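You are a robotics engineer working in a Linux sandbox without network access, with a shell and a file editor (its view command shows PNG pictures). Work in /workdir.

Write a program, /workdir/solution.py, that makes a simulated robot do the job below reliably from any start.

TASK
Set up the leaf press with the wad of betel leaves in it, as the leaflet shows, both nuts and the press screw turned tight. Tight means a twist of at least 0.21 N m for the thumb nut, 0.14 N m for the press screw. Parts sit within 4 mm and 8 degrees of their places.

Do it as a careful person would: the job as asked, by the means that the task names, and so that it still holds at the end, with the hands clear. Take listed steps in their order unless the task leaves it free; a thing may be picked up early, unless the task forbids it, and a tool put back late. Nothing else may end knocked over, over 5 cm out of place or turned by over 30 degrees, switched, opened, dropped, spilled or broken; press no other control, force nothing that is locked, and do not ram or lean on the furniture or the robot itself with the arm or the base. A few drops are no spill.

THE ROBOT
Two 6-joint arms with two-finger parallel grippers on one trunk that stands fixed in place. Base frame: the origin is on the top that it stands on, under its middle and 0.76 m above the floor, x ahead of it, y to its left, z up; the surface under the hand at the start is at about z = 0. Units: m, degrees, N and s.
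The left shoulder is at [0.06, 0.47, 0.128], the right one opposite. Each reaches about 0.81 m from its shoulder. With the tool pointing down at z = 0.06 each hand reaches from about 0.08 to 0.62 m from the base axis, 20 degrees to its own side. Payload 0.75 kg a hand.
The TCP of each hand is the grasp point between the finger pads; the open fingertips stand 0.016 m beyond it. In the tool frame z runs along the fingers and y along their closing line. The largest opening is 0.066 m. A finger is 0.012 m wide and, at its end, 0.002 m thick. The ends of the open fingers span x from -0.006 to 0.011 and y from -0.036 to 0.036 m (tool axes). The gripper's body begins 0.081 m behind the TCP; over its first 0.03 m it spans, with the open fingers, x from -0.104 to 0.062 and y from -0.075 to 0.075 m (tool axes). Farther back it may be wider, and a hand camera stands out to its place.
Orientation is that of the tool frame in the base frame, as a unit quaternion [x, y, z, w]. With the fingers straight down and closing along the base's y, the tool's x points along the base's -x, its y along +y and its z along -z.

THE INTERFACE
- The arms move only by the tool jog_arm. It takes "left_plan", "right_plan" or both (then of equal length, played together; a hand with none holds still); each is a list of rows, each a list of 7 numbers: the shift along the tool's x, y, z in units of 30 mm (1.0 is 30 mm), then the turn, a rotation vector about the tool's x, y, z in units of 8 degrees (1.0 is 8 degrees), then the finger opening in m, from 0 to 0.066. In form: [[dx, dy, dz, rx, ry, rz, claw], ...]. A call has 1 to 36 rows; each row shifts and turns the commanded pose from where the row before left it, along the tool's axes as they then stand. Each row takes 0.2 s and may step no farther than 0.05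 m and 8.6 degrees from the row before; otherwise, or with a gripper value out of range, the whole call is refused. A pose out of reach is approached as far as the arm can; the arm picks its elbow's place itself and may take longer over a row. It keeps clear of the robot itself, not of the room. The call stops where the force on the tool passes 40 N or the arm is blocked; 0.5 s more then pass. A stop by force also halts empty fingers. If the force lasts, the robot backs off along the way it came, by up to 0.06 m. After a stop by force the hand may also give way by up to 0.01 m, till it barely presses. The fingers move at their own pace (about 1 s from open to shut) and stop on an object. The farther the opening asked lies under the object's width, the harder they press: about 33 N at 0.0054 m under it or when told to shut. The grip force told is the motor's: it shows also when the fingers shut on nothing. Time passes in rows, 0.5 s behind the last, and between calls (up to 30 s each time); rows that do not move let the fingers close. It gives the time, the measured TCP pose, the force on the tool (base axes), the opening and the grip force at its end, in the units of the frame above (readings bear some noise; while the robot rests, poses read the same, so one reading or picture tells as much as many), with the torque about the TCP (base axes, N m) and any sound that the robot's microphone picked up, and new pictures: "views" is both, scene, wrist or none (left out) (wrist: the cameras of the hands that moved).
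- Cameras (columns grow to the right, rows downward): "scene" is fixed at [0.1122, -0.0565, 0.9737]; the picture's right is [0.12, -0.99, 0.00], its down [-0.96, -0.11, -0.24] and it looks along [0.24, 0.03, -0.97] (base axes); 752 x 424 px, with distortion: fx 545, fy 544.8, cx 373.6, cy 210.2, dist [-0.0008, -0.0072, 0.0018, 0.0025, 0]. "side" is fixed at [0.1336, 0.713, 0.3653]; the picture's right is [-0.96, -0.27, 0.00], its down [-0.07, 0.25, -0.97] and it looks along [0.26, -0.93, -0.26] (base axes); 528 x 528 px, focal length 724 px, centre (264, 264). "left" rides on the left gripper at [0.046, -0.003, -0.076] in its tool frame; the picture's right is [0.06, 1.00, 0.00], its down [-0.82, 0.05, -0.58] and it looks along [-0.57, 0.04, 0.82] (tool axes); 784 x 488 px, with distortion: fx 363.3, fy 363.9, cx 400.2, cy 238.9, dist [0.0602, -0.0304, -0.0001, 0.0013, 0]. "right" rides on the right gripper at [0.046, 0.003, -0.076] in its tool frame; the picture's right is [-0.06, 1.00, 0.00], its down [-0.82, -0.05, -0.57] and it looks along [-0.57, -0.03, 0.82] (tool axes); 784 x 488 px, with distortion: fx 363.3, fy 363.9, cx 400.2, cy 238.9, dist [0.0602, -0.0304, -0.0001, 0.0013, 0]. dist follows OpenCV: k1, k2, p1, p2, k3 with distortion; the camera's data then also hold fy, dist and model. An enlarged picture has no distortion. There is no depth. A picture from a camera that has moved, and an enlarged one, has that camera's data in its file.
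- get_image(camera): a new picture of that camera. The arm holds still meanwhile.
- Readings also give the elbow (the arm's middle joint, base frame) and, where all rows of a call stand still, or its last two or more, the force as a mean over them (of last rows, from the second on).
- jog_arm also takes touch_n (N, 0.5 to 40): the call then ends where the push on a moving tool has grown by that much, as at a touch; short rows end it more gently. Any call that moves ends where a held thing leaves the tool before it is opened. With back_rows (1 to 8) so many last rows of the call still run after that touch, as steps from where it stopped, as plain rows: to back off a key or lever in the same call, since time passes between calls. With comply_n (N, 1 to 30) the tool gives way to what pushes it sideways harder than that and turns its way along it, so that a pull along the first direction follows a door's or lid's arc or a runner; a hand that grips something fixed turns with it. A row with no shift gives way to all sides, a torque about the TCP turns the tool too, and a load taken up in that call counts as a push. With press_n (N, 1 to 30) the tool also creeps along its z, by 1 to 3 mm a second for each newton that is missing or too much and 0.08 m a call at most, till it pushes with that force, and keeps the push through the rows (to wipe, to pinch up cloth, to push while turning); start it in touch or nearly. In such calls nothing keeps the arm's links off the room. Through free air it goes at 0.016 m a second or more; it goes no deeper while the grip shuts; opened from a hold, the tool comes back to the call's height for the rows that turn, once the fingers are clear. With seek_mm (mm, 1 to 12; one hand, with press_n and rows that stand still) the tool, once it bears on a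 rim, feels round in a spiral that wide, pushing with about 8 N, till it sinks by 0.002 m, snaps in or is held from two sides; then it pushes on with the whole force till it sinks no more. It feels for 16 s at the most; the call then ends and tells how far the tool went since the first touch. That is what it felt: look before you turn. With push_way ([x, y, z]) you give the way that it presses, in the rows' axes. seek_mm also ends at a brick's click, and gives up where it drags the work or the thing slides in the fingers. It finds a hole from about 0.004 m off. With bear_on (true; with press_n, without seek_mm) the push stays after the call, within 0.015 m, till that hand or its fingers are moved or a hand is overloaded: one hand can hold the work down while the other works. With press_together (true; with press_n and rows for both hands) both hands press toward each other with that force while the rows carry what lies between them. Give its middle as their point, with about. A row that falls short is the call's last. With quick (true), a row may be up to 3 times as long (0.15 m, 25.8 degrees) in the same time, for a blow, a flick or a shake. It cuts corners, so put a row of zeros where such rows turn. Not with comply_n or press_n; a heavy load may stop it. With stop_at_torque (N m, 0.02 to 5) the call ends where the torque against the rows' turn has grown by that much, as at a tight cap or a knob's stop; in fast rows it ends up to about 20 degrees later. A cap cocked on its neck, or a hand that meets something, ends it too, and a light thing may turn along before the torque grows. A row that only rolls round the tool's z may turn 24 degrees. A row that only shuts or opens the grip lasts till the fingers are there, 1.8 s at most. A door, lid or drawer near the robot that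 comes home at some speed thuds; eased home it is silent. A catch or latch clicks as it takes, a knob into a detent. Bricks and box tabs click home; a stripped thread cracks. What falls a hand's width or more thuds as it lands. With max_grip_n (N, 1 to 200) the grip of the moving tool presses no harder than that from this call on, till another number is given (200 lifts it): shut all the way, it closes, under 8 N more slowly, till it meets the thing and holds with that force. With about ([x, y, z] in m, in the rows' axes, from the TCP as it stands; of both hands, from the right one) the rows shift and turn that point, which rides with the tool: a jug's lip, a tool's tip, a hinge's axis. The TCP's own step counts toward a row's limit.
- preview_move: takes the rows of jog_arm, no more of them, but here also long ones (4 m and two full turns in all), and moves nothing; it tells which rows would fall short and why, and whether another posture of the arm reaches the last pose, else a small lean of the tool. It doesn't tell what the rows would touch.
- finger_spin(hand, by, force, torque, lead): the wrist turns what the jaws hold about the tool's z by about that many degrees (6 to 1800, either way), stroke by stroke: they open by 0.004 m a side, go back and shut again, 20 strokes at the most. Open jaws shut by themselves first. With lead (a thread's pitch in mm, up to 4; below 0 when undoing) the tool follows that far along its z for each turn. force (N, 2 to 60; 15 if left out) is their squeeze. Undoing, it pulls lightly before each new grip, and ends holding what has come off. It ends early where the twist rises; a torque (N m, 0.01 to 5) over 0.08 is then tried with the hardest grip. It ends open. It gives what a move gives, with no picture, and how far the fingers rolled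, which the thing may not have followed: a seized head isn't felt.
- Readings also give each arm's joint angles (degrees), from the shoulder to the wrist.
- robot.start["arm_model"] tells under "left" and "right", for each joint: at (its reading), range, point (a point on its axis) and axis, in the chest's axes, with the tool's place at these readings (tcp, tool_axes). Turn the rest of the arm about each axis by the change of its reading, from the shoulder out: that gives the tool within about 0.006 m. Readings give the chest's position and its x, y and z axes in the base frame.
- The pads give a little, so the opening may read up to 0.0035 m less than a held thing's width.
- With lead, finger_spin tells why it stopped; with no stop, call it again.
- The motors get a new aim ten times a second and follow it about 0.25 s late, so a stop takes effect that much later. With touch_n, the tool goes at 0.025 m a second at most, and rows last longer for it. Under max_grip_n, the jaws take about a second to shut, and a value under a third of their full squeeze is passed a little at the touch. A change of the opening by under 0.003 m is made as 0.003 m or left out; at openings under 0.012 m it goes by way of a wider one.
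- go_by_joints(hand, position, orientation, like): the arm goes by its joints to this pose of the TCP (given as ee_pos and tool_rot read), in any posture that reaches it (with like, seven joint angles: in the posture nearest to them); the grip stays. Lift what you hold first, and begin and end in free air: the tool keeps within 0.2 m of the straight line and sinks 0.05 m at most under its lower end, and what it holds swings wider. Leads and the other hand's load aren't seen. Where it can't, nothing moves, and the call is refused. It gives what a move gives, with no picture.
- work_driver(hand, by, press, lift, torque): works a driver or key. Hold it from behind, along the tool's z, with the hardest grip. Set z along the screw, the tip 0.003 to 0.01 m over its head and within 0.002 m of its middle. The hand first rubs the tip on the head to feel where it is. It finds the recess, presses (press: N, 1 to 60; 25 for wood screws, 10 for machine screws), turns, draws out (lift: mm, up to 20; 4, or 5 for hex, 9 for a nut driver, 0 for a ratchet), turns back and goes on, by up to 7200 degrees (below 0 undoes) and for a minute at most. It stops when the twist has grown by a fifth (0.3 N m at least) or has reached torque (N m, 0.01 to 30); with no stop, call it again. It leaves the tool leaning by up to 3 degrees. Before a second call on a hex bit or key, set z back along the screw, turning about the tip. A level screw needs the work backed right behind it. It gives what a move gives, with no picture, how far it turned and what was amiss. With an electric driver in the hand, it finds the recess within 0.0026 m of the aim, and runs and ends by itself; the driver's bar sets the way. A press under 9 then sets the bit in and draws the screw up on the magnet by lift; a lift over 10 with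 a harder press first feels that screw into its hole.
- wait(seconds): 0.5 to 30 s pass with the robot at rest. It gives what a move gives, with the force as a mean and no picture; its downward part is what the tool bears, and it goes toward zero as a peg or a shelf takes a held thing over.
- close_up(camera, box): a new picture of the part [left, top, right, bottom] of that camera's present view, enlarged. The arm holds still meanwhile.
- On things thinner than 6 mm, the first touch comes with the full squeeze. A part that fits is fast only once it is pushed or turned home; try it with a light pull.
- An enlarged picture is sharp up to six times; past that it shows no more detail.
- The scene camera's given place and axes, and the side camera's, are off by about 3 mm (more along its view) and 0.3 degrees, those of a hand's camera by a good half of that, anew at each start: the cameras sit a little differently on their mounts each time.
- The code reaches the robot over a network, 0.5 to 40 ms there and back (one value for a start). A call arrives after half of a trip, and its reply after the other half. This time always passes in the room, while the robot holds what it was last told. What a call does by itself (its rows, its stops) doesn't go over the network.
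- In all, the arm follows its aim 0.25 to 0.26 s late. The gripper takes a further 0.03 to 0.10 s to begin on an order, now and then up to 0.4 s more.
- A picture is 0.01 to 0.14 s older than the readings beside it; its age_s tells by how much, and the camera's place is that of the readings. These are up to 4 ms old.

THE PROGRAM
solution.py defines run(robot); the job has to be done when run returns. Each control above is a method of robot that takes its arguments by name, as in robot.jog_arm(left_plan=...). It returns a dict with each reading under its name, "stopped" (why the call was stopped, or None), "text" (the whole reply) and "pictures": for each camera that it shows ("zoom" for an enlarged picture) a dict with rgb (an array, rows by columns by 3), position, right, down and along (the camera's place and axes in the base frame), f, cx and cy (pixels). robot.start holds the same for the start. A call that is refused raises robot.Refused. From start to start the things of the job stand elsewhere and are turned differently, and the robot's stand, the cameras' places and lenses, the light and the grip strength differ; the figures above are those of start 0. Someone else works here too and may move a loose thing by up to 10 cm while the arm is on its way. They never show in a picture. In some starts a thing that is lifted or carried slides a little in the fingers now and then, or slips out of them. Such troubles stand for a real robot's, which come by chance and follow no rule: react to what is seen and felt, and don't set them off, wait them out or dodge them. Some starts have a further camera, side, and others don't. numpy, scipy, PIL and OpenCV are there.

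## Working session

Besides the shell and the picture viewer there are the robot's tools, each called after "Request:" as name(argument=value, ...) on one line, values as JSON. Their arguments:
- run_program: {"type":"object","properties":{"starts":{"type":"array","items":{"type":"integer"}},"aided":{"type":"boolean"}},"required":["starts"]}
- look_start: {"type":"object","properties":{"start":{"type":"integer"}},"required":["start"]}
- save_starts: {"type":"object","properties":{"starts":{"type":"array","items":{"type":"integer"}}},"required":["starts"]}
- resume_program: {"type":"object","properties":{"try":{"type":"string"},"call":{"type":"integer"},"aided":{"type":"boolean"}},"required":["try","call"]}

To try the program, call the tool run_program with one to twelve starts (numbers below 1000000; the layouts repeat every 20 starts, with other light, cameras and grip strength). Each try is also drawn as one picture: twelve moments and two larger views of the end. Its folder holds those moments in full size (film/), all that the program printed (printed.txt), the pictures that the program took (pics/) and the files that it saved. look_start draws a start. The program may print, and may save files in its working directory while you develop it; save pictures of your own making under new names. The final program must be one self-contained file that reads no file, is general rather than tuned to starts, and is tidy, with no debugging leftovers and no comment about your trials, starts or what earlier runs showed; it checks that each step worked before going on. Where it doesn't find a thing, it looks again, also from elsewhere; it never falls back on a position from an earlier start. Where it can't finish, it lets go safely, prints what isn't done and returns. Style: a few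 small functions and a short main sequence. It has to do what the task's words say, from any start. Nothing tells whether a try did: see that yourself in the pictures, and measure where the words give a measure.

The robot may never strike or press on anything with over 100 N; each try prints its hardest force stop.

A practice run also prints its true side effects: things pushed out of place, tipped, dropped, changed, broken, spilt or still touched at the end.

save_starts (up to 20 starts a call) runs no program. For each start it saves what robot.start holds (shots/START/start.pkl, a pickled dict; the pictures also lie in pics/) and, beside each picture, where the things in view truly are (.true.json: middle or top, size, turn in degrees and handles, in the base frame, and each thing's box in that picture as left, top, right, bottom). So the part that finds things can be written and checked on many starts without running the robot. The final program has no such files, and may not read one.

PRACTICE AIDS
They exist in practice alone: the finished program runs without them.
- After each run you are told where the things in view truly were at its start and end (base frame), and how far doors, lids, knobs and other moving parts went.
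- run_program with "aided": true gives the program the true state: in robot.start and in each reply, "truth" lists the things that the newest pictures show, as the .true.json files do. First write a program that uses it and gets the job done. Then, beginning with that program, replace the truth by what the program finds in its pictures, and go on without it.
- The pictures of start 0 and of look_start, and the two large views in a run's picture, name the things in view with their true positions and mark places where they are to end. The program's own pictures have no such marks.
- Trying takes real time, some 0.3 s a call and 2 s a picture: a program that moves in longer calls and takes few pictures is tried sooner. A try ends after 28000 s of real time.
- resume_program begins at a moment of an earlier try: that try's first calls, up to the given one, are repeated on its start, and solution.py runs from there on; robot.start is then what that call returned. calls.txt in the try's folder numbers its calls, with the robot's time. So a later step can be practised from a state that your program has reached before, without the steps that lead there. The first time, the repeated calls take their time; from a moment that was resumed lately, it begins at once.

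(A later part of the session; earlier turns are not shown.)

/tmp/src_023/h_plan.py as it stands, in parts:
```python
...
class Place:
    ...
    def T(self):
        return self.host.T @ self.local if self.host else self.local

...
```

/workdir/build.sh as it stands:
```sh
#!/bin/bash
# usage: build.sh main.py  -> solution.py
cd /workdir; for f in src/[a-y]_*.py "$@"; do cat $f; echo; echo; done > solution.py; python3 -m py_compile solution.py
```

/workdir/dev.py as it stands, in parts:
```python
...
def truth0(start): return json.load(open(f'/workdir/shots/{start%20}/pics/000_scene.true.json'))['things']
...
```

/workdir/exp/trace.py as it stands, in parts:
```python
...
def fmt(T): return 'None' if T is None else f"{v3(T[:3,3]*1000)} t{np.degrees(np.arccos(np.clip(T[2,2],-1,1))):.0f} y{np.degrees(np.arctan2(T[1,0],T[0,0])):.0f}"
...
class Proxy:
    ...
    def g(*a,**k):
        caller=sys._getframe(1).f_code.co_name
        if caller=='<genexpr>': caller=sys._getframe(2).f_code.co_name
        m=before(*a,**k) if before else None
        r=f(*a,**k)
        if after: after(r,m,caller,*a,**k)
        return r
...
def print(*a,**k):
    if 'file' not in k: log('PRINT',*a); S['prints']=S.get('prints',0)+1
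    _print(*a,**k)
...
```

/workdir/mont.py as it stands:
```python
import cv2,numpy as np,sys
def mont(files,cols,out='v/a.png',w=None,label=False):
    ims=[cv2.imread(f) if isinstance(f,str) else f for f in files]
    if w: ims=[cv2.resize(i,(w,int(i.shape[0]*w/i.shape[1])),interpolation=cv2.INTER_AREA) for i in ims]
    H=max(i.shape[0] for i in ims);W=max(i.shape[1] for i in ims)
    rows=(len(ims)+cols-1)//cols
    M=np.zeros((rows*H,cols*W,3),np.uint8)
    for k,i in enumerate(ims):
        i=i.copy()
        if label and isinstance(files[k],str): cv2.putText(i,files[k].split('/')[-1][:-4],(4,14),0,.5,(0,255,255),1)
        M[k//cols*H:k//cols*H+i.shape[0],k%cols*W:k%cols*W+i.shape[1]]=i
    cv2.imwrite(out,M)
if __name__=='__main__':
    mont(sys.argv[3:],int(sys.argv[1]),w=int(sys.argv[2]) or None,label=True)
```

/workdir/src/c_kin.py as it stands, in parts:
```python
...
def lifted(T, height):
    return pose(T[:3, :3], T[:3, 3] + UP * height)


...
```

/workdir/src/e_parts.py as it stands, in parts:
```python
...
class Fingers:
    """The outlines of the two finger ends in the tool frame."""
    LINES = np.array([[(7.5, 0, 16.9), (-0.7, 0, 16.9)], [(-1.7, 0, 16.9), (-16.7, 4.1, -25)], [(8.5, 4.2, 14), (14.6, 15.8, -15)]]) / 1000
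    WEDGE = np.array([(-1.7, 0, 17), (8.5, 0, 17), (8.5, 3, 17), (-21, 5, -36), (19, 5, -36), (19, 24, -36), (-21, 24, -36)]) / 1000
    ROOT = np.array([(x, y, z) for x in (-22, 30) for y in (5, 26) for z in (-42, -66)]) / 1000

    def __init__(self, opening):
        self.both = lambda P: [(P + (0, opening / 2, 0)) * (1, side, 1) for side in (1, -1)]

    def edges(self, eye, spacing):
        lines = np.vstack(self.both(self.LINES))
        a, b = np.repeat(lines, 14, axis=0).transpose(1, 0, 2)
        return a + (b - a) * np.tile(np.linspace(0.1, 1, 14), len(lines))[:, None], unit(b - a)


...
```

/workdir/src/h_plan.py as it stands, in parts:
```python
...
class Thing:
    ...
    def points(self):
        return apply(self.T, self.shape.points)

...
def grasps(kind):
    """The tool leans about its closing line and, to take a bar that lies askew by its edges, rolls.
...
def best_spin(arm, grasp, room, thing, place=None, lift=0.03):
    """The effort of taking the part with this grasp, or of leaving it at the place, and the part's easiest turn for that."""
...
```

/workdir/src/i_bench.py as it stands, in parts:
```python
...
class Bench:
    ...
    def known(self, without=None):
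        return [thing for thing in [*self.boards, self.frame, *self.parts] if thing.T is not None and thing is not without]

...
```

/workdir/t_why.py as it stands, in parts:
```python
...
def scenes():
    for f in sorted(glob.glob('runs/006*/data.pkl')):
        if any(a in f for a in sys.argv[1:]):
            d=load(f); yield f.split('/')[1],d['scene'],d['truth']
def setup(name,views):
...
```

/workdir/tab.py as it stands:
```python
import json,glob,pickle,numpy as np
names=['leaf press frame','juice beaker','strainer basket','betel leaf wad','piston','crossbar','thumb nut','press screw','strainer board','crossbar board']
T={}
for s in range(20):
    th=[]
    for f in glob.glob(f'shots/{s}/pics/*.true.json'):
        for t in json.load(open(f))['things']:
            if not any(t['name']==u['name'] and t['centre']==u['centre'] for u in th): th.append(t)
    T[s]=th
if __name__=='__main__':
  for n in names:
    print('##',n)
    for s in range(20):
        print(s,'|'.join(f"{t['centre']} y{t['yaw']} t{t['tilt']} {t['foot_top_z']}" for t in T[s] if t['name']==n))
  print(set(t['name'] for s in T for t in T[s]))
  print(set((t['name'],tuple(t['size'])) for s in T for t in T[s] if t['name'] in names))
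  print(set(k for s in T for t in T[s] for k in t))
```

```bash
cd /workdir && cat t_plan.py dev.py py; ./py tab.py
```

```text
from t_why import *
for name,views,truth in scenes():
    B,parts=setup(name,views); print(name)
    for p in parts:
        if p.T is None: print('  ',p.kind,'not found'); p.T=p.seat.T; continue
        p.T=lifted(p.T,.003)
    for p in parts:
        t0=time.time(); out=[]
        try:
            for i in range(4):
                arm,g,pl=route(B.arms,B.room(p),p)
                room=B.room(p)
                out.append(f"{arm.side[0]} l{np.degrees(np.arccos(-g.T[2,2])):.0f} c{g.cost:.1f} {best_spin(arm,g,room,p)[0]:.1f}+{best_spin(arm,g,room,p,pl)[0]:.1f} "+('SEAT' if pl is p.seat else str((pl.T[:2,3]*1000).round().astype(int))+f't{np.degrees(np.arccos(pl.T[2,2])):.0f}'))
                p.T=pl.T
                if pl is p.seat: break
        except Trouble as e: out.append(str(e))
        p.T=p.seat.T; p.seated=True
        if len(out)>1 or 'no way' in out[0] or p.kind in('crossbar','screw','nut'): print('  ',p.kind,' | '.join(out),round(time.time()-t0,1))
import sys,pickle,json,glob,time,os
for f in sorted(glob.glob('/workdir/src/[a-y]_*.py')): exec(compile(open(f).read(),f,'exec'))
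from mont import mont
np.set_printoptions(suppress=True,precision=2,linewidth=200,floatmode='fixed',sign=' ')
def draw(v,items,z=2,crop=False,txt=None):
    im=cv2.resize(v.rgb[:,:,::-1],None,fx=z,fy=z,interpolation=cv2.INTER_CUBIC)
    for sh,T in items:
        P,_=sh.edges(apply(inv(T),v.T[:3,3]),max(.0012,5/z*np.linalg.norm(T[:3,3]-v.T[:3,3])/v.K[0,0]))
        uv=(v.project(apply(T,P))+.5)*z-.5
        for p in np.round(uv).astype(int):
            if 0<=p[0]<im.shape[1]-1 and 0<=p[1]<im.shape[0]-1: im[p[1]:p[1]+2,p[0]:p[0]+2]=(255,0,255)
    if crop:
        c=(uv.min(0)+uv.max(0))/2; h=int((uv.max(0)-uv.min(0)).max()*.58)+4
        im=cv2.getRectSubPix(im,(2*h,2*h),(float(int(c[0])+.5),float(int(c[1])+.5)))
        im=cv2.resize(im,(crop,crop),interpolation=cv2.INTER_AREA)
    if txt: cv2.putText(im,txt,(3,14),0,.45,(0,255,255),1)
    return im
def Rz(a): return rot([0,0,np.radians(a)])
def load(path):
    def un(o):
        if isinstance(o,(tuple,list)) and len(o)==2 and isinstance(o[0],str) and o[0]=='view':
            v=View.__new__(View); v.slopes=v.greens=None; v.__dict__.update(o[1]); v.white=getattr(v,'white',None) if hasattr(v,'white') else grey_of(v.rgb); return v
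        if isinstance(o,(list,tuple)): return [un(x) for x in o]
        if isinstance(o,dict): return {k:un(v) for k,v in o.items()}
        return o
    return un(pickle.load(open(path,'rb')))
def looks(run):
    """(keep entry, View) for each hand look of a traced run"""
    K=pickle.load(open(f'/workdir/runs/{run}/keep.pkl','rb'))
    fs=[f for f in sorted(glob.glob(f'/workdir/runs/{run}/pics/*.json'),key=lambda f:int(os.path.basename(f).split('_')[0])) if f.endswith(('left.json','right.json')) and not os.path.basename(f).startswith('000')]
    fs=fs[-len(K):] if len(fs)>len(K) else fs
    for k,f in zip(K,fs):
        def get(k=k,f=f):
            pic=json.load(open(f)); pic['rgb']=cv2.imread(f[:-4]+'png')[:,:,::-1]
            v=View(pic,k['white']); fi=Fingers(k['width'])
            for piece in fi.both(Fingers.WEDGE)+fi.both(Fingers.ROOT): v.cover(piece,3,k['eye'])
            v.T=k['T']; return v
        yield k,get
NAMES={'leaf press frame':'frame','juice beaker':'beaker','strainer basket':'basket','betel leaf wad':'wad','piston':'piston','crossbar':'crossbar','thumb nut':'nut','press screw':'screw','strainer board':'blue board','crossbar board':'teal board'}
def pic(f):
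    p=json.load(open(f[:-4]+'.json' if f.endswith('.png') else f)); p['rgb']=cv2.imread(f.rsplit('.',1)[0]+'.png')[:,:,::-1]; return p
def surveys(run):
    """list of [whole, zooms...] per survey"""
    fs=sorted(glob.glob(f'/workdir/runs/{run}/pics/*.json'),key=lambda f:int(os.path.basename(f).split('_')[0])); out=[]; white=None
    for f in fs:
        b=os.path.basename(f)
        if b.startswith('000') or 'true' in b: continue
        if b.endswith('scene.json'): out.append([f])
        elif b.endswith('zoom.json'): out[-1].append(f)
    return out
def views_of(fs,white=None):
    w=View(pic(fs[0]),white); return [w]+[View(pic(f),w.white) for f in fs[1:]]
def fake_bench(views):
    B=Bench.__new__(Bench); B.arms=[]; B.boards=[Thing("blue board"),Thing("teal board")]; B.frame=Thing('frame')
    B.parts=[Thing(k) for k in ("crossbar","basket","beaker","piston","wad","screw","nut","nut")]; B.scene=views
    for b in B.boards: b.T=find_board(b.kind,views[1:] or views)
    B.frame.T=B.search(B.frame,views); return B
def truth0(start): return json.load(open(f'/workdir/shots/{start%20}/pics/000_scene.true.json'))['things']
def fmt(T): return 'None' if T is None else f"{np.round(T[:3,3]*1000,1)} t{np.degrees(np.arccos(np.clip(T[2,2],-1,1))):.0f}"
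#!/bin/bash
cd /workdir; PYTHONPATH=/workdir:$PYTHONPATH exec python3 "$@"
## leaf press frame
0 [0.325, -0.035, 0.072] y-57.0 t0 [0.0, 0.143]
1 [0.248, 0.055, 0.072] y-96.0 t0 [0.0, 0.143]
2 [0.342, -0.062, 0.072] y-102.0 t0 [0.0, 0.143]
3 [0.301, -0.004, 0.072] y-87.0 t0 [0.0, 0.143]
4 [0.265, -0.039, 0.072] y-61.0 t0 [0.0, 0.143]
5 [0.287, 0.01, 0.072] y-64.0 t0 [0.0, 0.143]
6 [0.299, 0.063, 0.072] y-82.0 t0 [0.0, 0.143]
7 [0.29, -0.015, 0.072] y-73.0 t0 [0.0, 0.143]
8 [0.29, 0.0, 0.072] y-76.0 t0 [0.0, 0.143]
9 [0.259, -0.1, 0.072] y-106.0 t0 [0.0, 0.143]
10 [0.355, 0.048, 0.072] y-113.0 t0 [0.0, 0.143]
11 [0.35, 0.033, 0.072] y-88.0 t0 [0.0, 0.143]
12 [0.325, 0.062, 0.072] y-89.0 t0 [0.0, 0.143]
13 [0.277, -0.048, 0.072] y-97.0 t0 [0.0, 0.143]
14 [0.277, 0.015, 0.072] y-95.0 t0 [0.0, 0.143]
15 [0.289, 0.022, 0.072] y-99.0 t0 [0.0, 0.143]
16 [0.301, -0.105, 0.072] y-99.0 t0 [0.0, 0.143]
17 [0.296, -0.051, 0.072] y-112.0 t0 [0.0, 0.143]
18 [0.248, 0.052, 0.072] y-85.0 t0 [0.0, 0.143]
19 [0.25, -0.059, 0.072] y80.0 t0 [0.0, 0.143]
## juice beaker
0 [0.239, 0.132, 0.034] y110.0 t0 [0.008, 0.06]
1 [0.17, 0.271, 0.034] y-171.0 t0 [0.008, 0.06]
2 [0.246, 0.085, 0.032] y153.0 t14 [-0.003, 0.066]
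3 [0.169, 0.159, 0.034] y-13.0 t0 [0.008, 0.06]
4 [0.173, 0.106, 0.034] y91.0 t0 [0.008, 0.06]
5 [0.132, 0.206, 0.032] y-82.0 t14 [-0.001, 0.065]
6 [0.187, 0.247, 0.034] y-89.0 t0 [0.008, 0.06]
7 [0.13, 0.216, 0.031] y-50.0 t13 [-0.003, 0.066]
8 [0.133, 0.204, 0.032] y126.0 t14 [-0.003, 0.067]
9 [0.152, 0.082, 0.034] y126.0 t0 [0.008, 0.06]
10 [0.18, 0.293, 0.031] y-166.0 t13 [-0.002, 0.065]
11 [0.213, 0.254, 0.034] y-66.0 t0 [0.008, 0.06]
12 [0.24, 0.25, 0.034] y-90.0 t0 [0.008, 0.06]
13 [0.131, 0.13, 0.031] y-77.0 t13 [-0.002, 0.065]
14 [0.151, 0.132, 0.031] y27.0 t12 [-0.003, 0.065]
15 [0.177, 0.182, 0.034] y-139.0 t0 [0.008, 0.06]
16 [0.232, 0.09, 0.034] y-41.0 t0 [0.008, 0.06]
17 [0.189, 0.117, 0.034] y93.0 t0 [0.008, 0.06]
18 [0.167, 0.209, 0.034] y96.0 t0 [0.008, 0.06]
19 [0.249, 0.131, 0.034] y-86.0 t0 [0.008, 0.06]
## strainer basket
0 [0.321, 0.15, 0.033] y-89.0 t0 [0.008, 0.057]
1 [0.265, 0.208, 0.033] y-23.0 t0 [0.008, 0.057]
2 [0.33, 0.15, 0.033] y-90.0 t0 [0.008, 0.057]
3 [0.29, 0.196, 0.033] y-89.0 t0 [0.008, 0.057]
4 [0.258, 0.142, 0.033] y53.0 t0 [0.008, 0.057]
5 [0.28, 0.2, 0.033] y-90.0 t0 [0.008, 0.057]
6 [0.348, 0.233, 0.033] y-22.0 t0 [0.008, 0.057]
7 [0.248, 0.196, 0.033] y-30.0 t0 [0.008, 0.057]
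8 [0.245, 0.164, 0.033] y103.0 t0 [0.008, 0.057]
9 [0.272, 0.035, 0.031] y6.0 t20 [-0.004, 0.065]
10 [0.33, 0.25, 0.033] y-90.0 t0 [0.008, 0.057]
11 [0.33, 0.25, 0.033] y-90.0 t0 [0.008, 0.057]
12 [0.342, 0.212, 0.033] y83.0 t0 [0.008, 0.057]
13 [0.25, 0.151, 0.033] y-5.0 t0 [0.008, 0.057]
14 [0.253, 0.195, 0.033] y-114.0 t0 [0.008, 0.057]
15 [0.278, 0.21, 0.033] y-102.0 t0 [0.008, 0.057]
16 [0.335, 0.036, 0.03] y83.0 t18 [-0.004, 0.064]
17 [0.296, 0.136, 0.033] y-89.0 t0 [0.008, 0.057]
18 [0.258, 0.244, 0.033] y-66.0 t0 [0.008, 0.057]
19 [0.343, 0.096, 0.033] y-29.0 t0 [0.008, 0.057]
## betel leaf wad
0 [0.485, 0.178, 0.017] y10.0 t0 [0.008, 0.026]
1 [0.355, 0.25, 0.017] y-90.0 t0 [0.008, 0.026]
2 [0.498, 0.185, 0.017] y174.0 t0 [0.008, 0.026]
3 [0.381, 0.227, 0.017] y-175.0 t0 [0.008, 0.026]
4 [0.35, 0.109, 0.017] y-96.0 t0 [0.008, 0.026]
5 [0.211, 0.195, 0.017] y-138.0 t0 [0.008, 0.026]
6 [0.435, 0.19, 0.014] y-74.0 t23 [-0.002, 0.031]
7 [0.355, 0.2, 0.017] y-90.0 t0 [0.008, 0.026]
8 [0.355, 0.2, 0.017] y-90.0 t0 [0.008, 0.026]
9 [0.352, 0.069, 0.017] y24.0 t0 [0.008, 0.026]
10 [0.405, 0.25, 0.017] y-90.0 t0 [0.008, 0.026]
11 [0.403, 0.227, 0.017] y67.0 t0 [0.008, 0.026]
12 [0.425, 0.278, 0.017] y87.0 t0 [0.008, 0.026]
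13 [0.348, 0.178, 0.017] y11.0 t0 [0.008, 0.026]
14 [0.355, 0.149, 0.017] y-11.0 t0 [0.008, 0.026]
15 [0.351, 0.171, 0.017] y139.0 t0 [0.008, 0.026]
16 [0.409, 0.074, 0.017] y31.0 t0 [0.008, 0.026]
17 [0.364, 0.12, 0.017] y173.0 t0 [0.008, 0.026]
18 [0.341, 0.202, 0.017] y-117.0 t0 [0.008, 0.026]
19 [0.428, 0.126, 0.017] y-14.0 t0 [0.008, 0.026]
## piston
0 [0.474, 0.084, 0.027] y63.0 t16 [-0.002, 0.056]
1 [0.44, 0.214, 0.03] y-7.0 t0 [0.008, 0.053]
2 [0.499, 0.125, 0.03] y-124.0 t0 [0.008, 0.053]
3 [0.421, 0.168, 0.03] y-72.0 t0 [0.008, 0.053]
4 [0.418, 0.175, 0.03] y8.0 t0 [0.008, 0.053]
5 [0.44, 0.164, 0.03] y-1.0 t0 [0.008, 0.053]
6 [0.26, 0.235, 0.03] y-140.0 t0 [0.008, 0.053]
7 [0.447, 0.135, 0.027] y-108.0 t19 [-0.002, 0.057]
8 [0.432, 0.161, 0.03] y83.0 t0 [0.008, 0.053]
9 [0.418, 0.083, 0.03] y-115.0 t0 [0.008, 0.053]
10 [0.473, 0.209, 0.03] y-86.0 t0 [0.008, 0.053]
11 [0.472, 0.281, 0.03] y-90.0 t0 [0.008, 0.053]
12 [0.505, 0.238, 0.03] y-75.0 t0 [0.008, 0.053]
13 [0.435, 0.084, 0.027] y-151.0 t18 [-0.003, 0.057]
14 [0.425, 0.2, 0.03] y-90.0 t0 [0.008, 0.053]
15 [0.456, 0.173, 0.03] y-176.0 t0 [0.008, 0.053]
16 [0.354, 0.125, 0.03] y179.0 t0 [0.008, 0.053]
17 [0.44, 0.138, 0.03] y-89.0 t0 [0.008, 0.053]
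18 [0.448, 0.243, 0.03] y119.0 t0 [0.008, 0.053]
19 [0.483, 0.146, 0.03] y-86.0 t0 [0.008, 0.053]
## crossbar
0 [0.201, -0.274, 0.019] y168.0 t9 [0.0, 0.038]
1 [0.248, -0.137, 0.015] y95.0 t0 [0.008, 0.022]
2 [0.285, -0.266, 0.025] y0.0 t0 [0.018, 0.032]
3 [0.235, -0.216, 0.025] y0.0 t0 [0.018, 0.032]
4 [0.199, -0.301, 0.015] y179.0 t39 [0.0, 0.03]
5 [0.236, -0.205, 0.025] y-5.0 t0 [0.018, 0.032]
6 [0.207, -0.148, 0.025] y-1.0 t0 [0.018, 0.032]
7 [0.192, -0.25, 0.02] y24.0 t37 [0.0, 0.04]
8 [0.427, -0.144, 0.015] y-79.0 t0 [0.008, 0.022]
9 [0.183, -0.353, 0.013] y170.0 t12 [0.0, 0.025]
10 [0.289, -0.169, 0.025] y-1.0 t0 [0.018, 0.032]
11 [0.242, -0.158, 0.021] y78.0 t28 [0.008, 0.034]
12 [0.249, -0.135, 0.021] y-86.0 t27 [0.008, 0.034]
13 [0.204, -0.263, 0.025] y-2.0 t0 [0.018, 0.032]
14 [0.235, -0.216, 0.025] y0.0 t0 [0.018, 0.032]
15 [0.25, -0.18, 0.015] y-90.0 t0 [0.008, 0.022]
16 [0.205, -0.331, 0.019] y-10.0 t9 [0.0, 0.039]
17 [0.197, -0.296, 0.016] y0.0 t51 [0.0, 0.032]
18 [0.228, -0.169, 0.025] y3.0 t0 [0.018, 0.032]
19 [0.281, -0.261, 0.025] y-1.0 t0 [0.018, 0.032]
## thumb nut
0 [0.378, -0.257, 0.015] y36.0 t0 [0.008, 0.022]|[0.393, -0.191, 0.015] y-28.0 t0 [0.008, 0.022]
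1 [0.346, -0.171, 0.015] y7.0 t0 [0.008, 0.022]|[0.401, -0.073, 0.01] y-13.0 t42 [-0.007, 0.028]
2 [0.186, -0.206, 0.008] y6.0 t11 [-0.001, 0.018]|[0.236, -0.186, 0.015] y-56.0 t0 [0.008, 0.022]
3 [0.263, -0.126, 0.008] y175.0 t11 [-0.001, 0.018]|[0.437, -0.183, 0.015] y-162.0 t0 [0.008, 0.022]
4 [0.136, -0.2, 0.008] y75.0 t11 [-0.002, 0.018]|[0.303, -0.227, 0.015] y-19.0 t0 [0.008, 0.022]
5 [0.196, -0.143, 0.015] y-95.0 t0 [0.008, 0.022]|[0.312, -0.139, 0.015] y158.0 t0 [0.008, 0.022]
6 [0.131, -0.102, 0.01] y-30.0 t42 [-0.007, 0.028]|[0.324, -0.081, 0.015] y161.0 t0 [0.008, 0.022]
7 [0.168, -0.149, 0.015] y-171.0 t0 [0.008, 0.022]|[0.307, -0.156, 0.015] y2.0 t0 [0.008, 0.022]
8 [0.363, -0.228, 0.015] y-89.0 t0 [0.008, 0.022]|[0.232, -0.146, 0.015] y-179.0 t0 [0.008, 0.022]
9 [0.324, -0.309, 0.015] y-173.0 t0 [0.008, 0.022]|[0.248, -0.237, 0.015] y24.0 t0 [0.008, 0.022]
10 [0.262, -0.113, 0.015] y-177.0 t0 [0.008, 0.022]|[0.35, -0.109, 0.015] y22.0 t0 [0.008, 0.022]
11 [0.35, -0.098, 0.015] y-117.0 t0 [0.008, 0.022]|[0.301, -0.101, 0.015] y-94.0 t0 [0.008, 0.022]
12 [0.361, -0.074, 0.012] y-151.0 t47 [-0.008, 0.031]|[0.426, -0.172, 0.015] y-98.0 t0 [0.008, 0.022]
13 [0.182, -0.175, 0.011] y161.0 t50 [-0.007, 0.03]|[0.393, -0.264, 0.015] y-130.0 t0 [0.008, 0.022]
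14 [0.317, -0.126, 0.008] y41.0 t10 [-0.002, 0.019]|[0.24, -0.166, 0.015] y-62.0 t0 [0.008, 0.022]
15 [0.323, -0.223, 0.015] y64.0 t0 [0.008, 0.022]|[0.31, -0.138, 0.015] y17.0 t0 [0.008, 0.022]
16 [0.267, -0.252, 0.015] y-15.0 t0 [0.008, 0.022]|[0.511, -0.248, 0.015] y-162.0 t0 [0.008, 0.022]
17 [0.154, -0.176, 0.008] y-31.0 t11 [-0.002, 0.019]|[0.438, -0.285, 0.015] y89.0 t0 [0.008, 0.022]
18 [0.179, -0.112, 0.015] y-87.0 t0 [0.008, 0.022]|[0.424, -0.115, 0.015] y84.0 t0 [0.008, 0.022]
19 [0.487, -0.281, 0.015] y50.0 t0 [0.008, 0.022]|[0.279, -0.188, 0.015] y114.0 t0 [0.008, 0.022]
## press screw
0 [0.5, -0.254, 0.029] y112.0 t90 [0.001, 0.057]
1 [0.318, -0.087, 0.02] y-78.0 t85 [-0.004, 0.043]
2 [0.481, -0.183, 0.029] y23.0 t90 [0.008, 0.05]
3 [0.351, -0.145, 0.029] y126.0 t90 [0.008, 0.05]
4 [0.389, -0.273, 0.029] y-103.0 t90 [0.003, 0.055]
5 [0.427, -0.166, 0.029] y20.0 t90 [0.008, 0.05]
6 [0.445, -0.088, 0.029] y165.0 t90 [0.008, 0.05]
7 [0.443, -0.218, 0.029] y78.0 t90 [0.008, 0.05]
8 [0.31, -0.143, 0.029] y178.0 t90 [0.008, 0.05]
9 [0.422, -0.29, 0.029] y-73.0 t90 [0.005, 0.054]
10 [0.409, -0.107, 0.029] y-128.0 t90 [0.008, 0.05]
11 [0.464, -0.144, 0.029] y-29.0 t90 [0.008, 0.05]
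12 [0.461, -0.094, 0.029] y-130.0 t90 [0.008, 0.05]
13 [0.312, -0.201, 0.029] y88.0 t90 [0.008, 0.05]
14 [0.434, -0.195, 0.029] y157.0 t90 [0.008, 0.05]
15 [0.381, -0.213, 0.029] y140.0 t90 [0.008, 0.05]
16 [0.404, -0.19, 0.031] y43.0 t180 [0.0, 0.062]
17 [0.34, -0.196, 0.029] y103.0 t90 [-0.001, 0.059]
18 [0.246, -0.07, 0.018] y146.0 t81 [-0.016, 0.052]
19 [0.398, -0.217, 0.029] y141.0 t90 [0.002, 0.057]
## strainer board
0 [0.346, 0.15, 0.004] y-89.0 t0 [0.0, 0.008]
1 [0.305, 0.25, 0.004] y-90.0 t0 [0.0, 0.008]
2 [0.355, 0.15, 0.004] y-90.0 t0 [0.0, 0.008]
3 [0.315, 0.196, 0.004] y-89.0 t0 [0.0, 0.008]
4 [0.305, 0.15, 0.004] y-90.0 t0 [0.0, 0.008]
5 [0.305, 0.2, 0.004] y-90.0 t0 [0.0, 0.008]
6 [0.302, 0.248, 0.004] y-89.0 t0 [0.0, 0.008]
7 [0.305, 0.2, 0.004] y-90.0 t0 [0.0, 0.008]
8 [0.305, 0.2, 0.004] y-90.0 t0 [0.0, 0.008]
9 [0.303, 0.098, 0.004] y-88.0 t0 [0.0, 0.008]
10 [0.355, 0.25, 0.004] y-90.0 t0 [0.0, 0.008]
11 [0.355, 0.25, 0.004] y-90.0 t0 [0.0, 0.008]
12 [0.355, 0.25, 0.004] y-90.0 t0 [0.0, 0.008]
13 [0.305, 0.15, 0.004] y-90.0 t0 [0.0, 0.008]
14 [0.305, 0.2, 0.004] y-90.0 t0 [0.0, 0.008]
15 [0.305, 0.2, 0.004] y-90.0 t0 [0.0, 0.008]
16 [0.358, 0.099, 0.004] y-90.0 t0 [0.0, 0.008]
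17 [0.32, 0.136, 0.004] y-89.0 t0 [0.0, 0.008]
18 [0.308, 0.237, 0.004] y-94.0 t0 [0.0, 0.008]
19 [0.364, 0.138, 0.004] y-86.0 t0 [0.0, 0.008]
## crossbar board
0 [0.355, -0.238, 0.017] y-90.0 t0 [0.0, 0.034]
1 [0.305, -0.132, 0.017] y-91.0 t0 [0.0, 0.034]
2 [0.355, -0.238, 0.017] y-90.0 t0 [0.0, 0.034]
3 [0.305, -0.188, 0.017] y-90.0 t0 [0.0, 0.034]
4 [0.305, -0.238, 0.017] y-90.0 t0 [0.0, 0.034]
5 [0.308, -0.183, 0.017] y-95.0 t0 [0.0, 0.034]
6 [0.309, -0.127, 0.017] y-91.0 t0 [0.0, 0.034]
7 [0.304, -0.188, 0.017] y-89.0 t0 [0.0, 0.034]
8 [0.299, -0.177, 0.017] y-93.0 t0 [0.0, 0.034]
9 [0.296, -0.291, 0.017] y-91.0 t0 [0.0, 0.034]
10 [0.359, -0.142, 0.017] y-91.0 t0 [0.0, 0.034]
11 [0.338, -0.134, 0.017] y-94.0 t0 [0.0, 0.034]
12 [0.346, -0.133, 0.017] y-89.0 t0 [0.0, 0.034]
13 [0.274, -0.237, 0.017] y-92.0 t0 [0.0, 0.034]
14 [0.305, -0.188, 0.017] y-90.0 t0 [0.0, 0.034]
15 [0.305, -0.188, 0.017] y-90.0 t0 [0.0, 0.034]
16 [0.355, -0.288, 0.017] y-90.0 t0 [0.0, 0.034]
17 [0.305, -0.238, 0.017] y-90.0 t0 [0.0, 0.034]
18 [0.296, -0.137, 0.017] y-87.0 t0 [0.0, 0.034]
19 [0.351, -0.234, 0.017] y-91.0 t0 [0.0, 0.034]
{'steel cup of cardamom pods', 'betel leaf wad', 'fresh betel leaf', 'crossbar board', 'thumb nut', 'steel cup of rock sugar', 'leaf press frame', 'press screw', 'strainer basket', 'honey jar', 'steel cup of fennel seeds', 'strainer board', 'lid', 'leaflet', 'crossbar', 'piston', 'juice beaker', 'steel thali'}
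{('strainer board', (0.105, 0.32, 0.008)), ('thumb nut', (0.028, 0.028, 0.014)), ('strainer basket', (0.062, 0.062, 0.049)), ('press screw', (0.042, 0.042, 0.062)), ('crossbar', (0.16, 0.03, 0.014)), ('juice beaker', (0.058, 0.058, 0.052)), ('piston', (0.041, 0.041, 0.044)), ('crossbar board', (0.105, 0.32, 0.034)), ('betel leaf wad', (0.034, 0.033, 0.018)), ('leaf press frame', (0.17, 0.096, 0.143))}
{'top_z', 'centre', 'size', 'corners', 'name', 'box', 'tilt', 'lies_open', 'yaw', 'own_corners', 'foot_top_z'}
```

```bash
cd /workdir && cat t_why.py | head -30; ls runs | head -80 | tr '\n' ' '; time ./py t_plan.py 2>&1 | tail -120
```

```text
from dev import *
class R: pass
st=pickle.load(open('shots/0/start.pkl','rb')); r=R(); r.start=st
def scenes():
    for f in sorted(glob.glob('runs/006*/data.pkl')):
        if any(a in f for a in sys.argv[1:]):
            d=load(f); yield f.split('/')[1],d['scene'],d['truth']
def setup(name,views):
    B=Bench(r); parts=steps(B); B.scene=views
    c=f'/tmp/poses_{name}.pkl'
    if os.path.exists(c):
        for t,T in zip(B.boards+[B.frame]+B.parts,pickle.load(open(c,'rb'))): t.T=T
        return B,parts
    w=grey_of(views[0].rgb)
    for v in views: v.white=w; v.slopes=v.greens=None
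    for b in B.boards: b.T=find_board(b.kind,views[1:])
    B.frame.T=B.search(B.frame,views)
    on_board = lambda P: np.any([(abs(apply(inv(board.T), P)[..., :2]) < (0.19, 0.082)).all(axis=-1) for board in B.boards], axis=0)
    for p in B.parts: p.T=B.search(p,views,on_board,fallen=False)
    pickle.dump([t.T for t in B.boards+[B.frame]+B.parts],open(c,'wb'))
    return B,parts
if __name__=='__main__':
  for name,views,truth in scenes():
    B,parts=setup(name,views); print(name)
    for p in parts:
        if p.kind in('crossbar','nut','screw'):
            room=B.room(p); print(p.kind,p.T[:3,3]*1000,'tilt',np.degrees(np.arccos(p.T[2,2])).round(), 'low',p.points[:,2].min()*1000,'seat',p.seat.T[:3,3]*1000)
            for arm in B.arms:
                print('  ',arm.side,' '.join(f"{np.degrees(np.arccos(-g.T[2,2])):.0f}:{best_spin(arm,g,room,p)[0]:.1f}/{best_spin(arm,g,room,p,p.seat)[0]:.1f}".replace('inf','-') for g in grasps(p.kind)))
        p.T=p.seat.T; p.seated=True
002_start3 003_start0 003_start8 004_start0 005_start0 006_start20 006_start21 006_start22 006_start23 006_start24 006_start25 006_start26 006_start27 006_start28 006_start29 007_start23 008_start23 009_start23 010_start3 011_start3 012_start3 013_start23 014_start23 015_start23 016_start23 016_start24 016_start25 017_start25 018_start21 018_start24 018_start25 019_start21 020_start21 021_start21 022_start21 023_start21 023_start23 023_start24 023_start25 023_start27 023_start28 024_start25 
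real	0m0.483s
user	0m0.547s
sys	0m0.078s
```

```bash
cd /workdir && time ./py t_plan.py 20 21 22 23 24 25 26 27 28 29 2>&1 | tail -120
```

```text
Traceback (most recent call last):
  File "/workdir/t_plan.py", line 3, in <module>
    B,parts=setup(name,views); print(name)
            ~~~~~^^^^^^^^^^^^
  File "/workdir/t_why.py", line 9, in setup
    B=Bench(r); parts=steps(B); B.scene=views
  File "/workdir/src/i_bench.py", line 16, in __init__
    self.robot, self.arms = robot, [Arm(robot, side) for side in ("left", "right")]
                                    ~~~^^^^^^^^^^^^^
  File "/workdir/src/g_arm.py", line 29, in __init__
    self.eye = self.calibrate(self.lens)
               ~~~~~~~~~~~~~~^^^^^^^^^^^
  File "/workdir/src/g_arm.py", line 46, in calibrate
    tries = [fit(fingers, pose(p=(x, y, 0)), [view], [0.002] * 3 + [0.003] * 3, (0.001, 0.0005, 0.0003, 0.0002), about=np.eye(4))
             ~~~^^^^^^^^^^^^^^^^^^^^^^^^^^^^^^^^^^^^^^^^^^^^^^^^^^^^^^^^^^^^^^^^^^^^^^^^^^^^^^^^^^^^^^^^^^^^^^^^^^^^^^^^^^^^^^^^^
  File "/workdir/src/f_fit.py", line 46, in fit
    if shape.lobed < np.inf:
       ^^^^^^^^^^^
AttributeError: 'Fingers' object has no attribute 'lobed'
real	0m0.613s
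user	0m0.675s
sys	0m0.109s
```

```bash
cd /workdir && python3 - <<'E'
p='src/e_parts.py'; s=open(p).read()
s=s.replace('''for z in (-42, -66)]) / 1000

''','''for z in (-42, -66)]) / 1000
    lobed, middle = np.inf, np.zeros(3)

''')
open(p,'w').write(s)
E
time ./py t_plan.py 20 21 22 23 24 25 26 27 28 29 2>&1 | tail -120
```

```text
006_start21
   crossbar r l0 c0.8 0.1+0.6 SEAT 0.2
   nut r l20 c0.0 0.1+0.1 SEAT 1.0
   nut l l20 c0.0 0.1+0.1 SEAT 0.9
   screw l l75 c0.0 0.3+0.8 SEAT 0.3
006_start23
   crossbar r l15 c0.0 0.1+0.1 SEAT 0.2
   nut r l20 c0.0 0.1+0.1 SEAT 1.0
   nut r l20 c0.0 0.1+0.1 SEAT 0.9
   screw r l60 c0.0 0.2+0.6 SEAT 0.3
006_start24
   crossbar r l12 c0.0 2.5+0.1 [ 385 -104]t0 | r l0 c0.0 0.0+0.1 SEAT 1.8
   nut r l0 c0.0 0.1+0.0 SEAT 0.9
   nut r l0 c0.0 0.0+0.0 SEAT 0.9
   screw r l75 c0.0 0.8+0.8 SEAT 0.3
006_start25
   crossbar r l15 c0.0 0.1+0.1 SEAT 0.2
   nut r l0 c0.0 0.0+0.0 SEAT 1.0
   nut r l20 c0.0 0.1+0.1 SEAT 0.9
   screw r l60 c0.0 0.2+0.6 SEAT 0.3
006_start27
   crossbar r l25 c0.8 2.5+0.2 SEAT 1.6
   nut r l0 c0.0 0.0+0.0 SEAT 0.9
   nut r l6 c1.3 1.0+0.4 SEAT 6.6
   screw r l75 c0.0 0.4+0.8 SEAT 0.3
006_start28
   crossbar no way to bring the crossbar to its place 1.5
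   nut r l0 c0.0 0.0+0.0 SEAT 0.9
   nut r l20 c0.0 0.9+0.1 SEAT 0.9
   screw r l135 c0.0 0.4+0.4 [415 -34]t90 | l l45 c0.0 0.3+0.3 SEAT 1.5
real	0m34.561s
user	0m42.637s
sys	0m0.276s
```

```bash
cd /workdir && ./py - <<'E'
from dev import *
for t in truth0(16):
    if t['name'] in ('press screw','crossbar','crossbar board'): print({k:v for k,v in t.items() if k!='box'})
for t in truth0(17):
    if t['name'] in ('press screw','crossbar'): print({k:v for k,v in t.items() if k!='box'})
E
```

```text
{'name': 'crossbar', 'centre': [0.205, -0.331, 0.019], 'size': [0.16, 0.03, 0.014], 'yaw': -10.0, 'tilt': 9, 'foot_top_z': [0.0, 0.039]}
{'name': 'press screw', 'centre': [0.404, -0.19, 0.031], 'size': [0.042, 0.042, 0.062], 'yaw': 43.0, 'tilt': 180, 'foot_top_z': [0.0, 0.062]}
{'name': 'crossbar board', 'centre': [0.355, -0.288, 0.017], 'size': [0.105, 0.32, 0.034], 'yaw': -90.0, 'tilt': 0, 'foot_top_z': [0.0, 0.034]}
{'name': 'crossbar', 'centre': [0.197, -0.296, 0.016], 'size': [0.16, 0.03, 0.014], 'yaw': 0.0, 'tilt': 51, 'foot_top_z': [0.0, 0.032]}
{'name': 'press screw', 'centre': [0.34, -0.196, 0.029], 'size': [0.042, 0.042, 0.062], 'yaw': 103.0, 'tilt': 90, 'foot_top_z': [-0.001, 0.059]}
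```

```bash
cd /workdir && cat > t_tmp.py <<'E'
from t_why import *
for name,views,truth in scenes():
    B,parts=setup(name,views); print(name)
    for p in parts: p.T=lifted(p.T,.003)
    for p in parts:
        if p.kind=='crossbar':
            room=B.room(p); print(p.kind,p.T[:3,3]*1000,p.T[:3,:3],'low',p.points[:,2].min()*1000)
            for q in B.known(): print(q.kind,fmt(q.T))
            for arm in B.arms:
                print('  ',arm.side,' '.join(f"{np.degrees(np.arccos(-g.T[2,2])):.0f}:{best_spin(arm,g,room,p)[0]:.1f}/{best_spin(arm,g,room,p,p.seat)[0]:.1f}".replace('inf','-') for g in grasps(p.kind)))
        p.T=p.seat.T; p.seated=True
E
./py t_tmp.py 28; ./lg 023_start28 0 300 | grep -A12 "MOUNT crossbar"
```

```text
006_start28
crossbar [ 426.77 -145.50    2.49] [[-0.20 -0.98  0.02]
 [ 0.98 -0.20 -0.02]
 [ 0.02  0.01  1.00]] low 0.49296046072305927
blue board [301.70 195.50  -0.00] t0
teal board [ 296.90 -178.80   -0.00] t0
frame [289.20  -2.40  -0.00] t0
crossbar [ 426.80 -145.50    2.50] t1
basket [289.20  -2.40  38.50] t0
beaker [289.20  -2.40  16.00] t0
piston [289.20  -2.40  58.20] t0
wad [289.20  -2.40  40.50] t0
screw [ 282.30 -141.80   28.90] t104
nut [ 231.90 -147.00    7.40] t2
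nut [ 361.70 -229.30    7.30] t2
   left 0:-/0.1 0:-/0.1 0:-/0.9 0:-/1.0 0:-/0.1 0:-/0.1 15:-/1.5 15:-/1.5 15:-/1.4 15:-/1.4 15:-/1.6 15:-/1.6 15:-/0.1 15:-/0.1 15:-/0.1 15:-/0.1 15:-/0.1 15:-/0.1 25:-/1.2 25:-/1.2 25:-/1.0 25:-/1.0 25:-/1.3 25:-/1.3 25:-/0.2 25:-/0.2 25:-/0.2 25:-/0.2 25:-/0.2 25:-/0.2 12:-/- 12:-/- 12:-/- 12:-/- 12:-/- 12:-/- 12:-/- 12:-/- 12:-/- 12:-/- 12:-/- 12:-/- 20:-/- 20:-/- 20:-/- 20:-/- 20:-/- 20:-/- 20:-/- 20:-/- 20:-/- 20:-/- 20:-/- 20:-/- 30:-/- 30:-/- 30:-/- 30:-/- 30:-/- 30:-/- 30:-/- 30:-/- 30:-/- 30:-/- 30:-/- 30:-/-
   right 0:-/0.1 0:-/0.1 0:-/0.1 0:-/0.1 0:-/0.1 0:-/0.1 15:-/0.1 15:-/0.1 15:-/0.1 15:-/0.1 15:-/0.1 15:-/0.1 15:-/0.1 15:-/0.1 15:-/0.1 15:-/0.1 15:-/0.1 15:-/0.1 25:-/0.2 25:-/0.2 25:-/0.2 25:-/0.2 25:-/0.2 25:-/0.2 25:-/0.2 25:-/0.2 25:-/0.2 25:-/0.2 25:-/0.2 25:-/0.2 12:-/- 12:-/- 12:-/- 12:-/- 12:-/- 12:-/- 12:-/- 12:-/- 12:-/- 12:-/- 12:-/- 12:-/- 20:-/- 20:-/- 20:-/- 20:-/- 20:-/- 20:-/- 20:-/- 20:-/- 20:-/- 20:-/- 20:-/- 20:-/- 30:-/- 30:-/- 30:-/- 30:-/- 30:-/- 30:-/- 30:-/- 30:-/- 30:-/- 30:-/- 30:-/- 30:-/-
162 === MOUNT crossbar t 0 cpu 55s
163   travel l use [250.0 470.0 270.0] tilt 0 miss [4.0 -1.8 3.0][1.1 0.4 0.2]
164   travel r look_at [231.8 -168.4 254.0] tilt 0 miss [2.7 1.1 -2.0][-0.2 0.3 -0.3]
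165   look r look_at learnt [-1.1 -5.7 -2.6][-0.5 0.6 -2.6] | crossbar [427, -144, 15] y-79 t0
166   travel r look_at [445.5 -170.5 91.9] tilt 17 miss [1.9 -0.6 0.4][-0.7 -0.3 0.1]
167   look r look_at learnt [-1.3 2.4 2.1][-0.1 0.1 -0.1] | crossbar [427, -144, 15] y-79 t0
168   travel r look_at [421.6 -224.8 89.2] tilt 9 miss [1.3 -1.6 1.4][-0.6 -0.6 0.1]
169   look r look_at learnt [1.1 0.0 0.7][0.0 -0.1 -0.1] | crossbar [427, -144, 15] y-79 t0
169    fit confirm teal board 0.38/0.39 [-1.8 0.5 -0.2][-0.0 0.0 0.2] 
169    fit confirm screw 0.14/1.00 [-4.2 2.4 -6.2][-0.3 -2.4 -1.2] 
169    search inspect screw 0.13 0.10 0.10 0.10 best [340.1 -135.5 19.1] t86 y-1 -> None
169    fit confirm nut 0.65/1.00 [-2.2 -0.0 2.6][-2.4 0.9 0.1] 
169  inspect crossbar 0.50 0.50 0.49 0.35 best [422.8 -145.1 6.0] t1 y101 lost: []
```

```bash
cd /workdir && ./build.sh exp/trace.py && wc -l solution.py
```

```text
1648 solution.py
```

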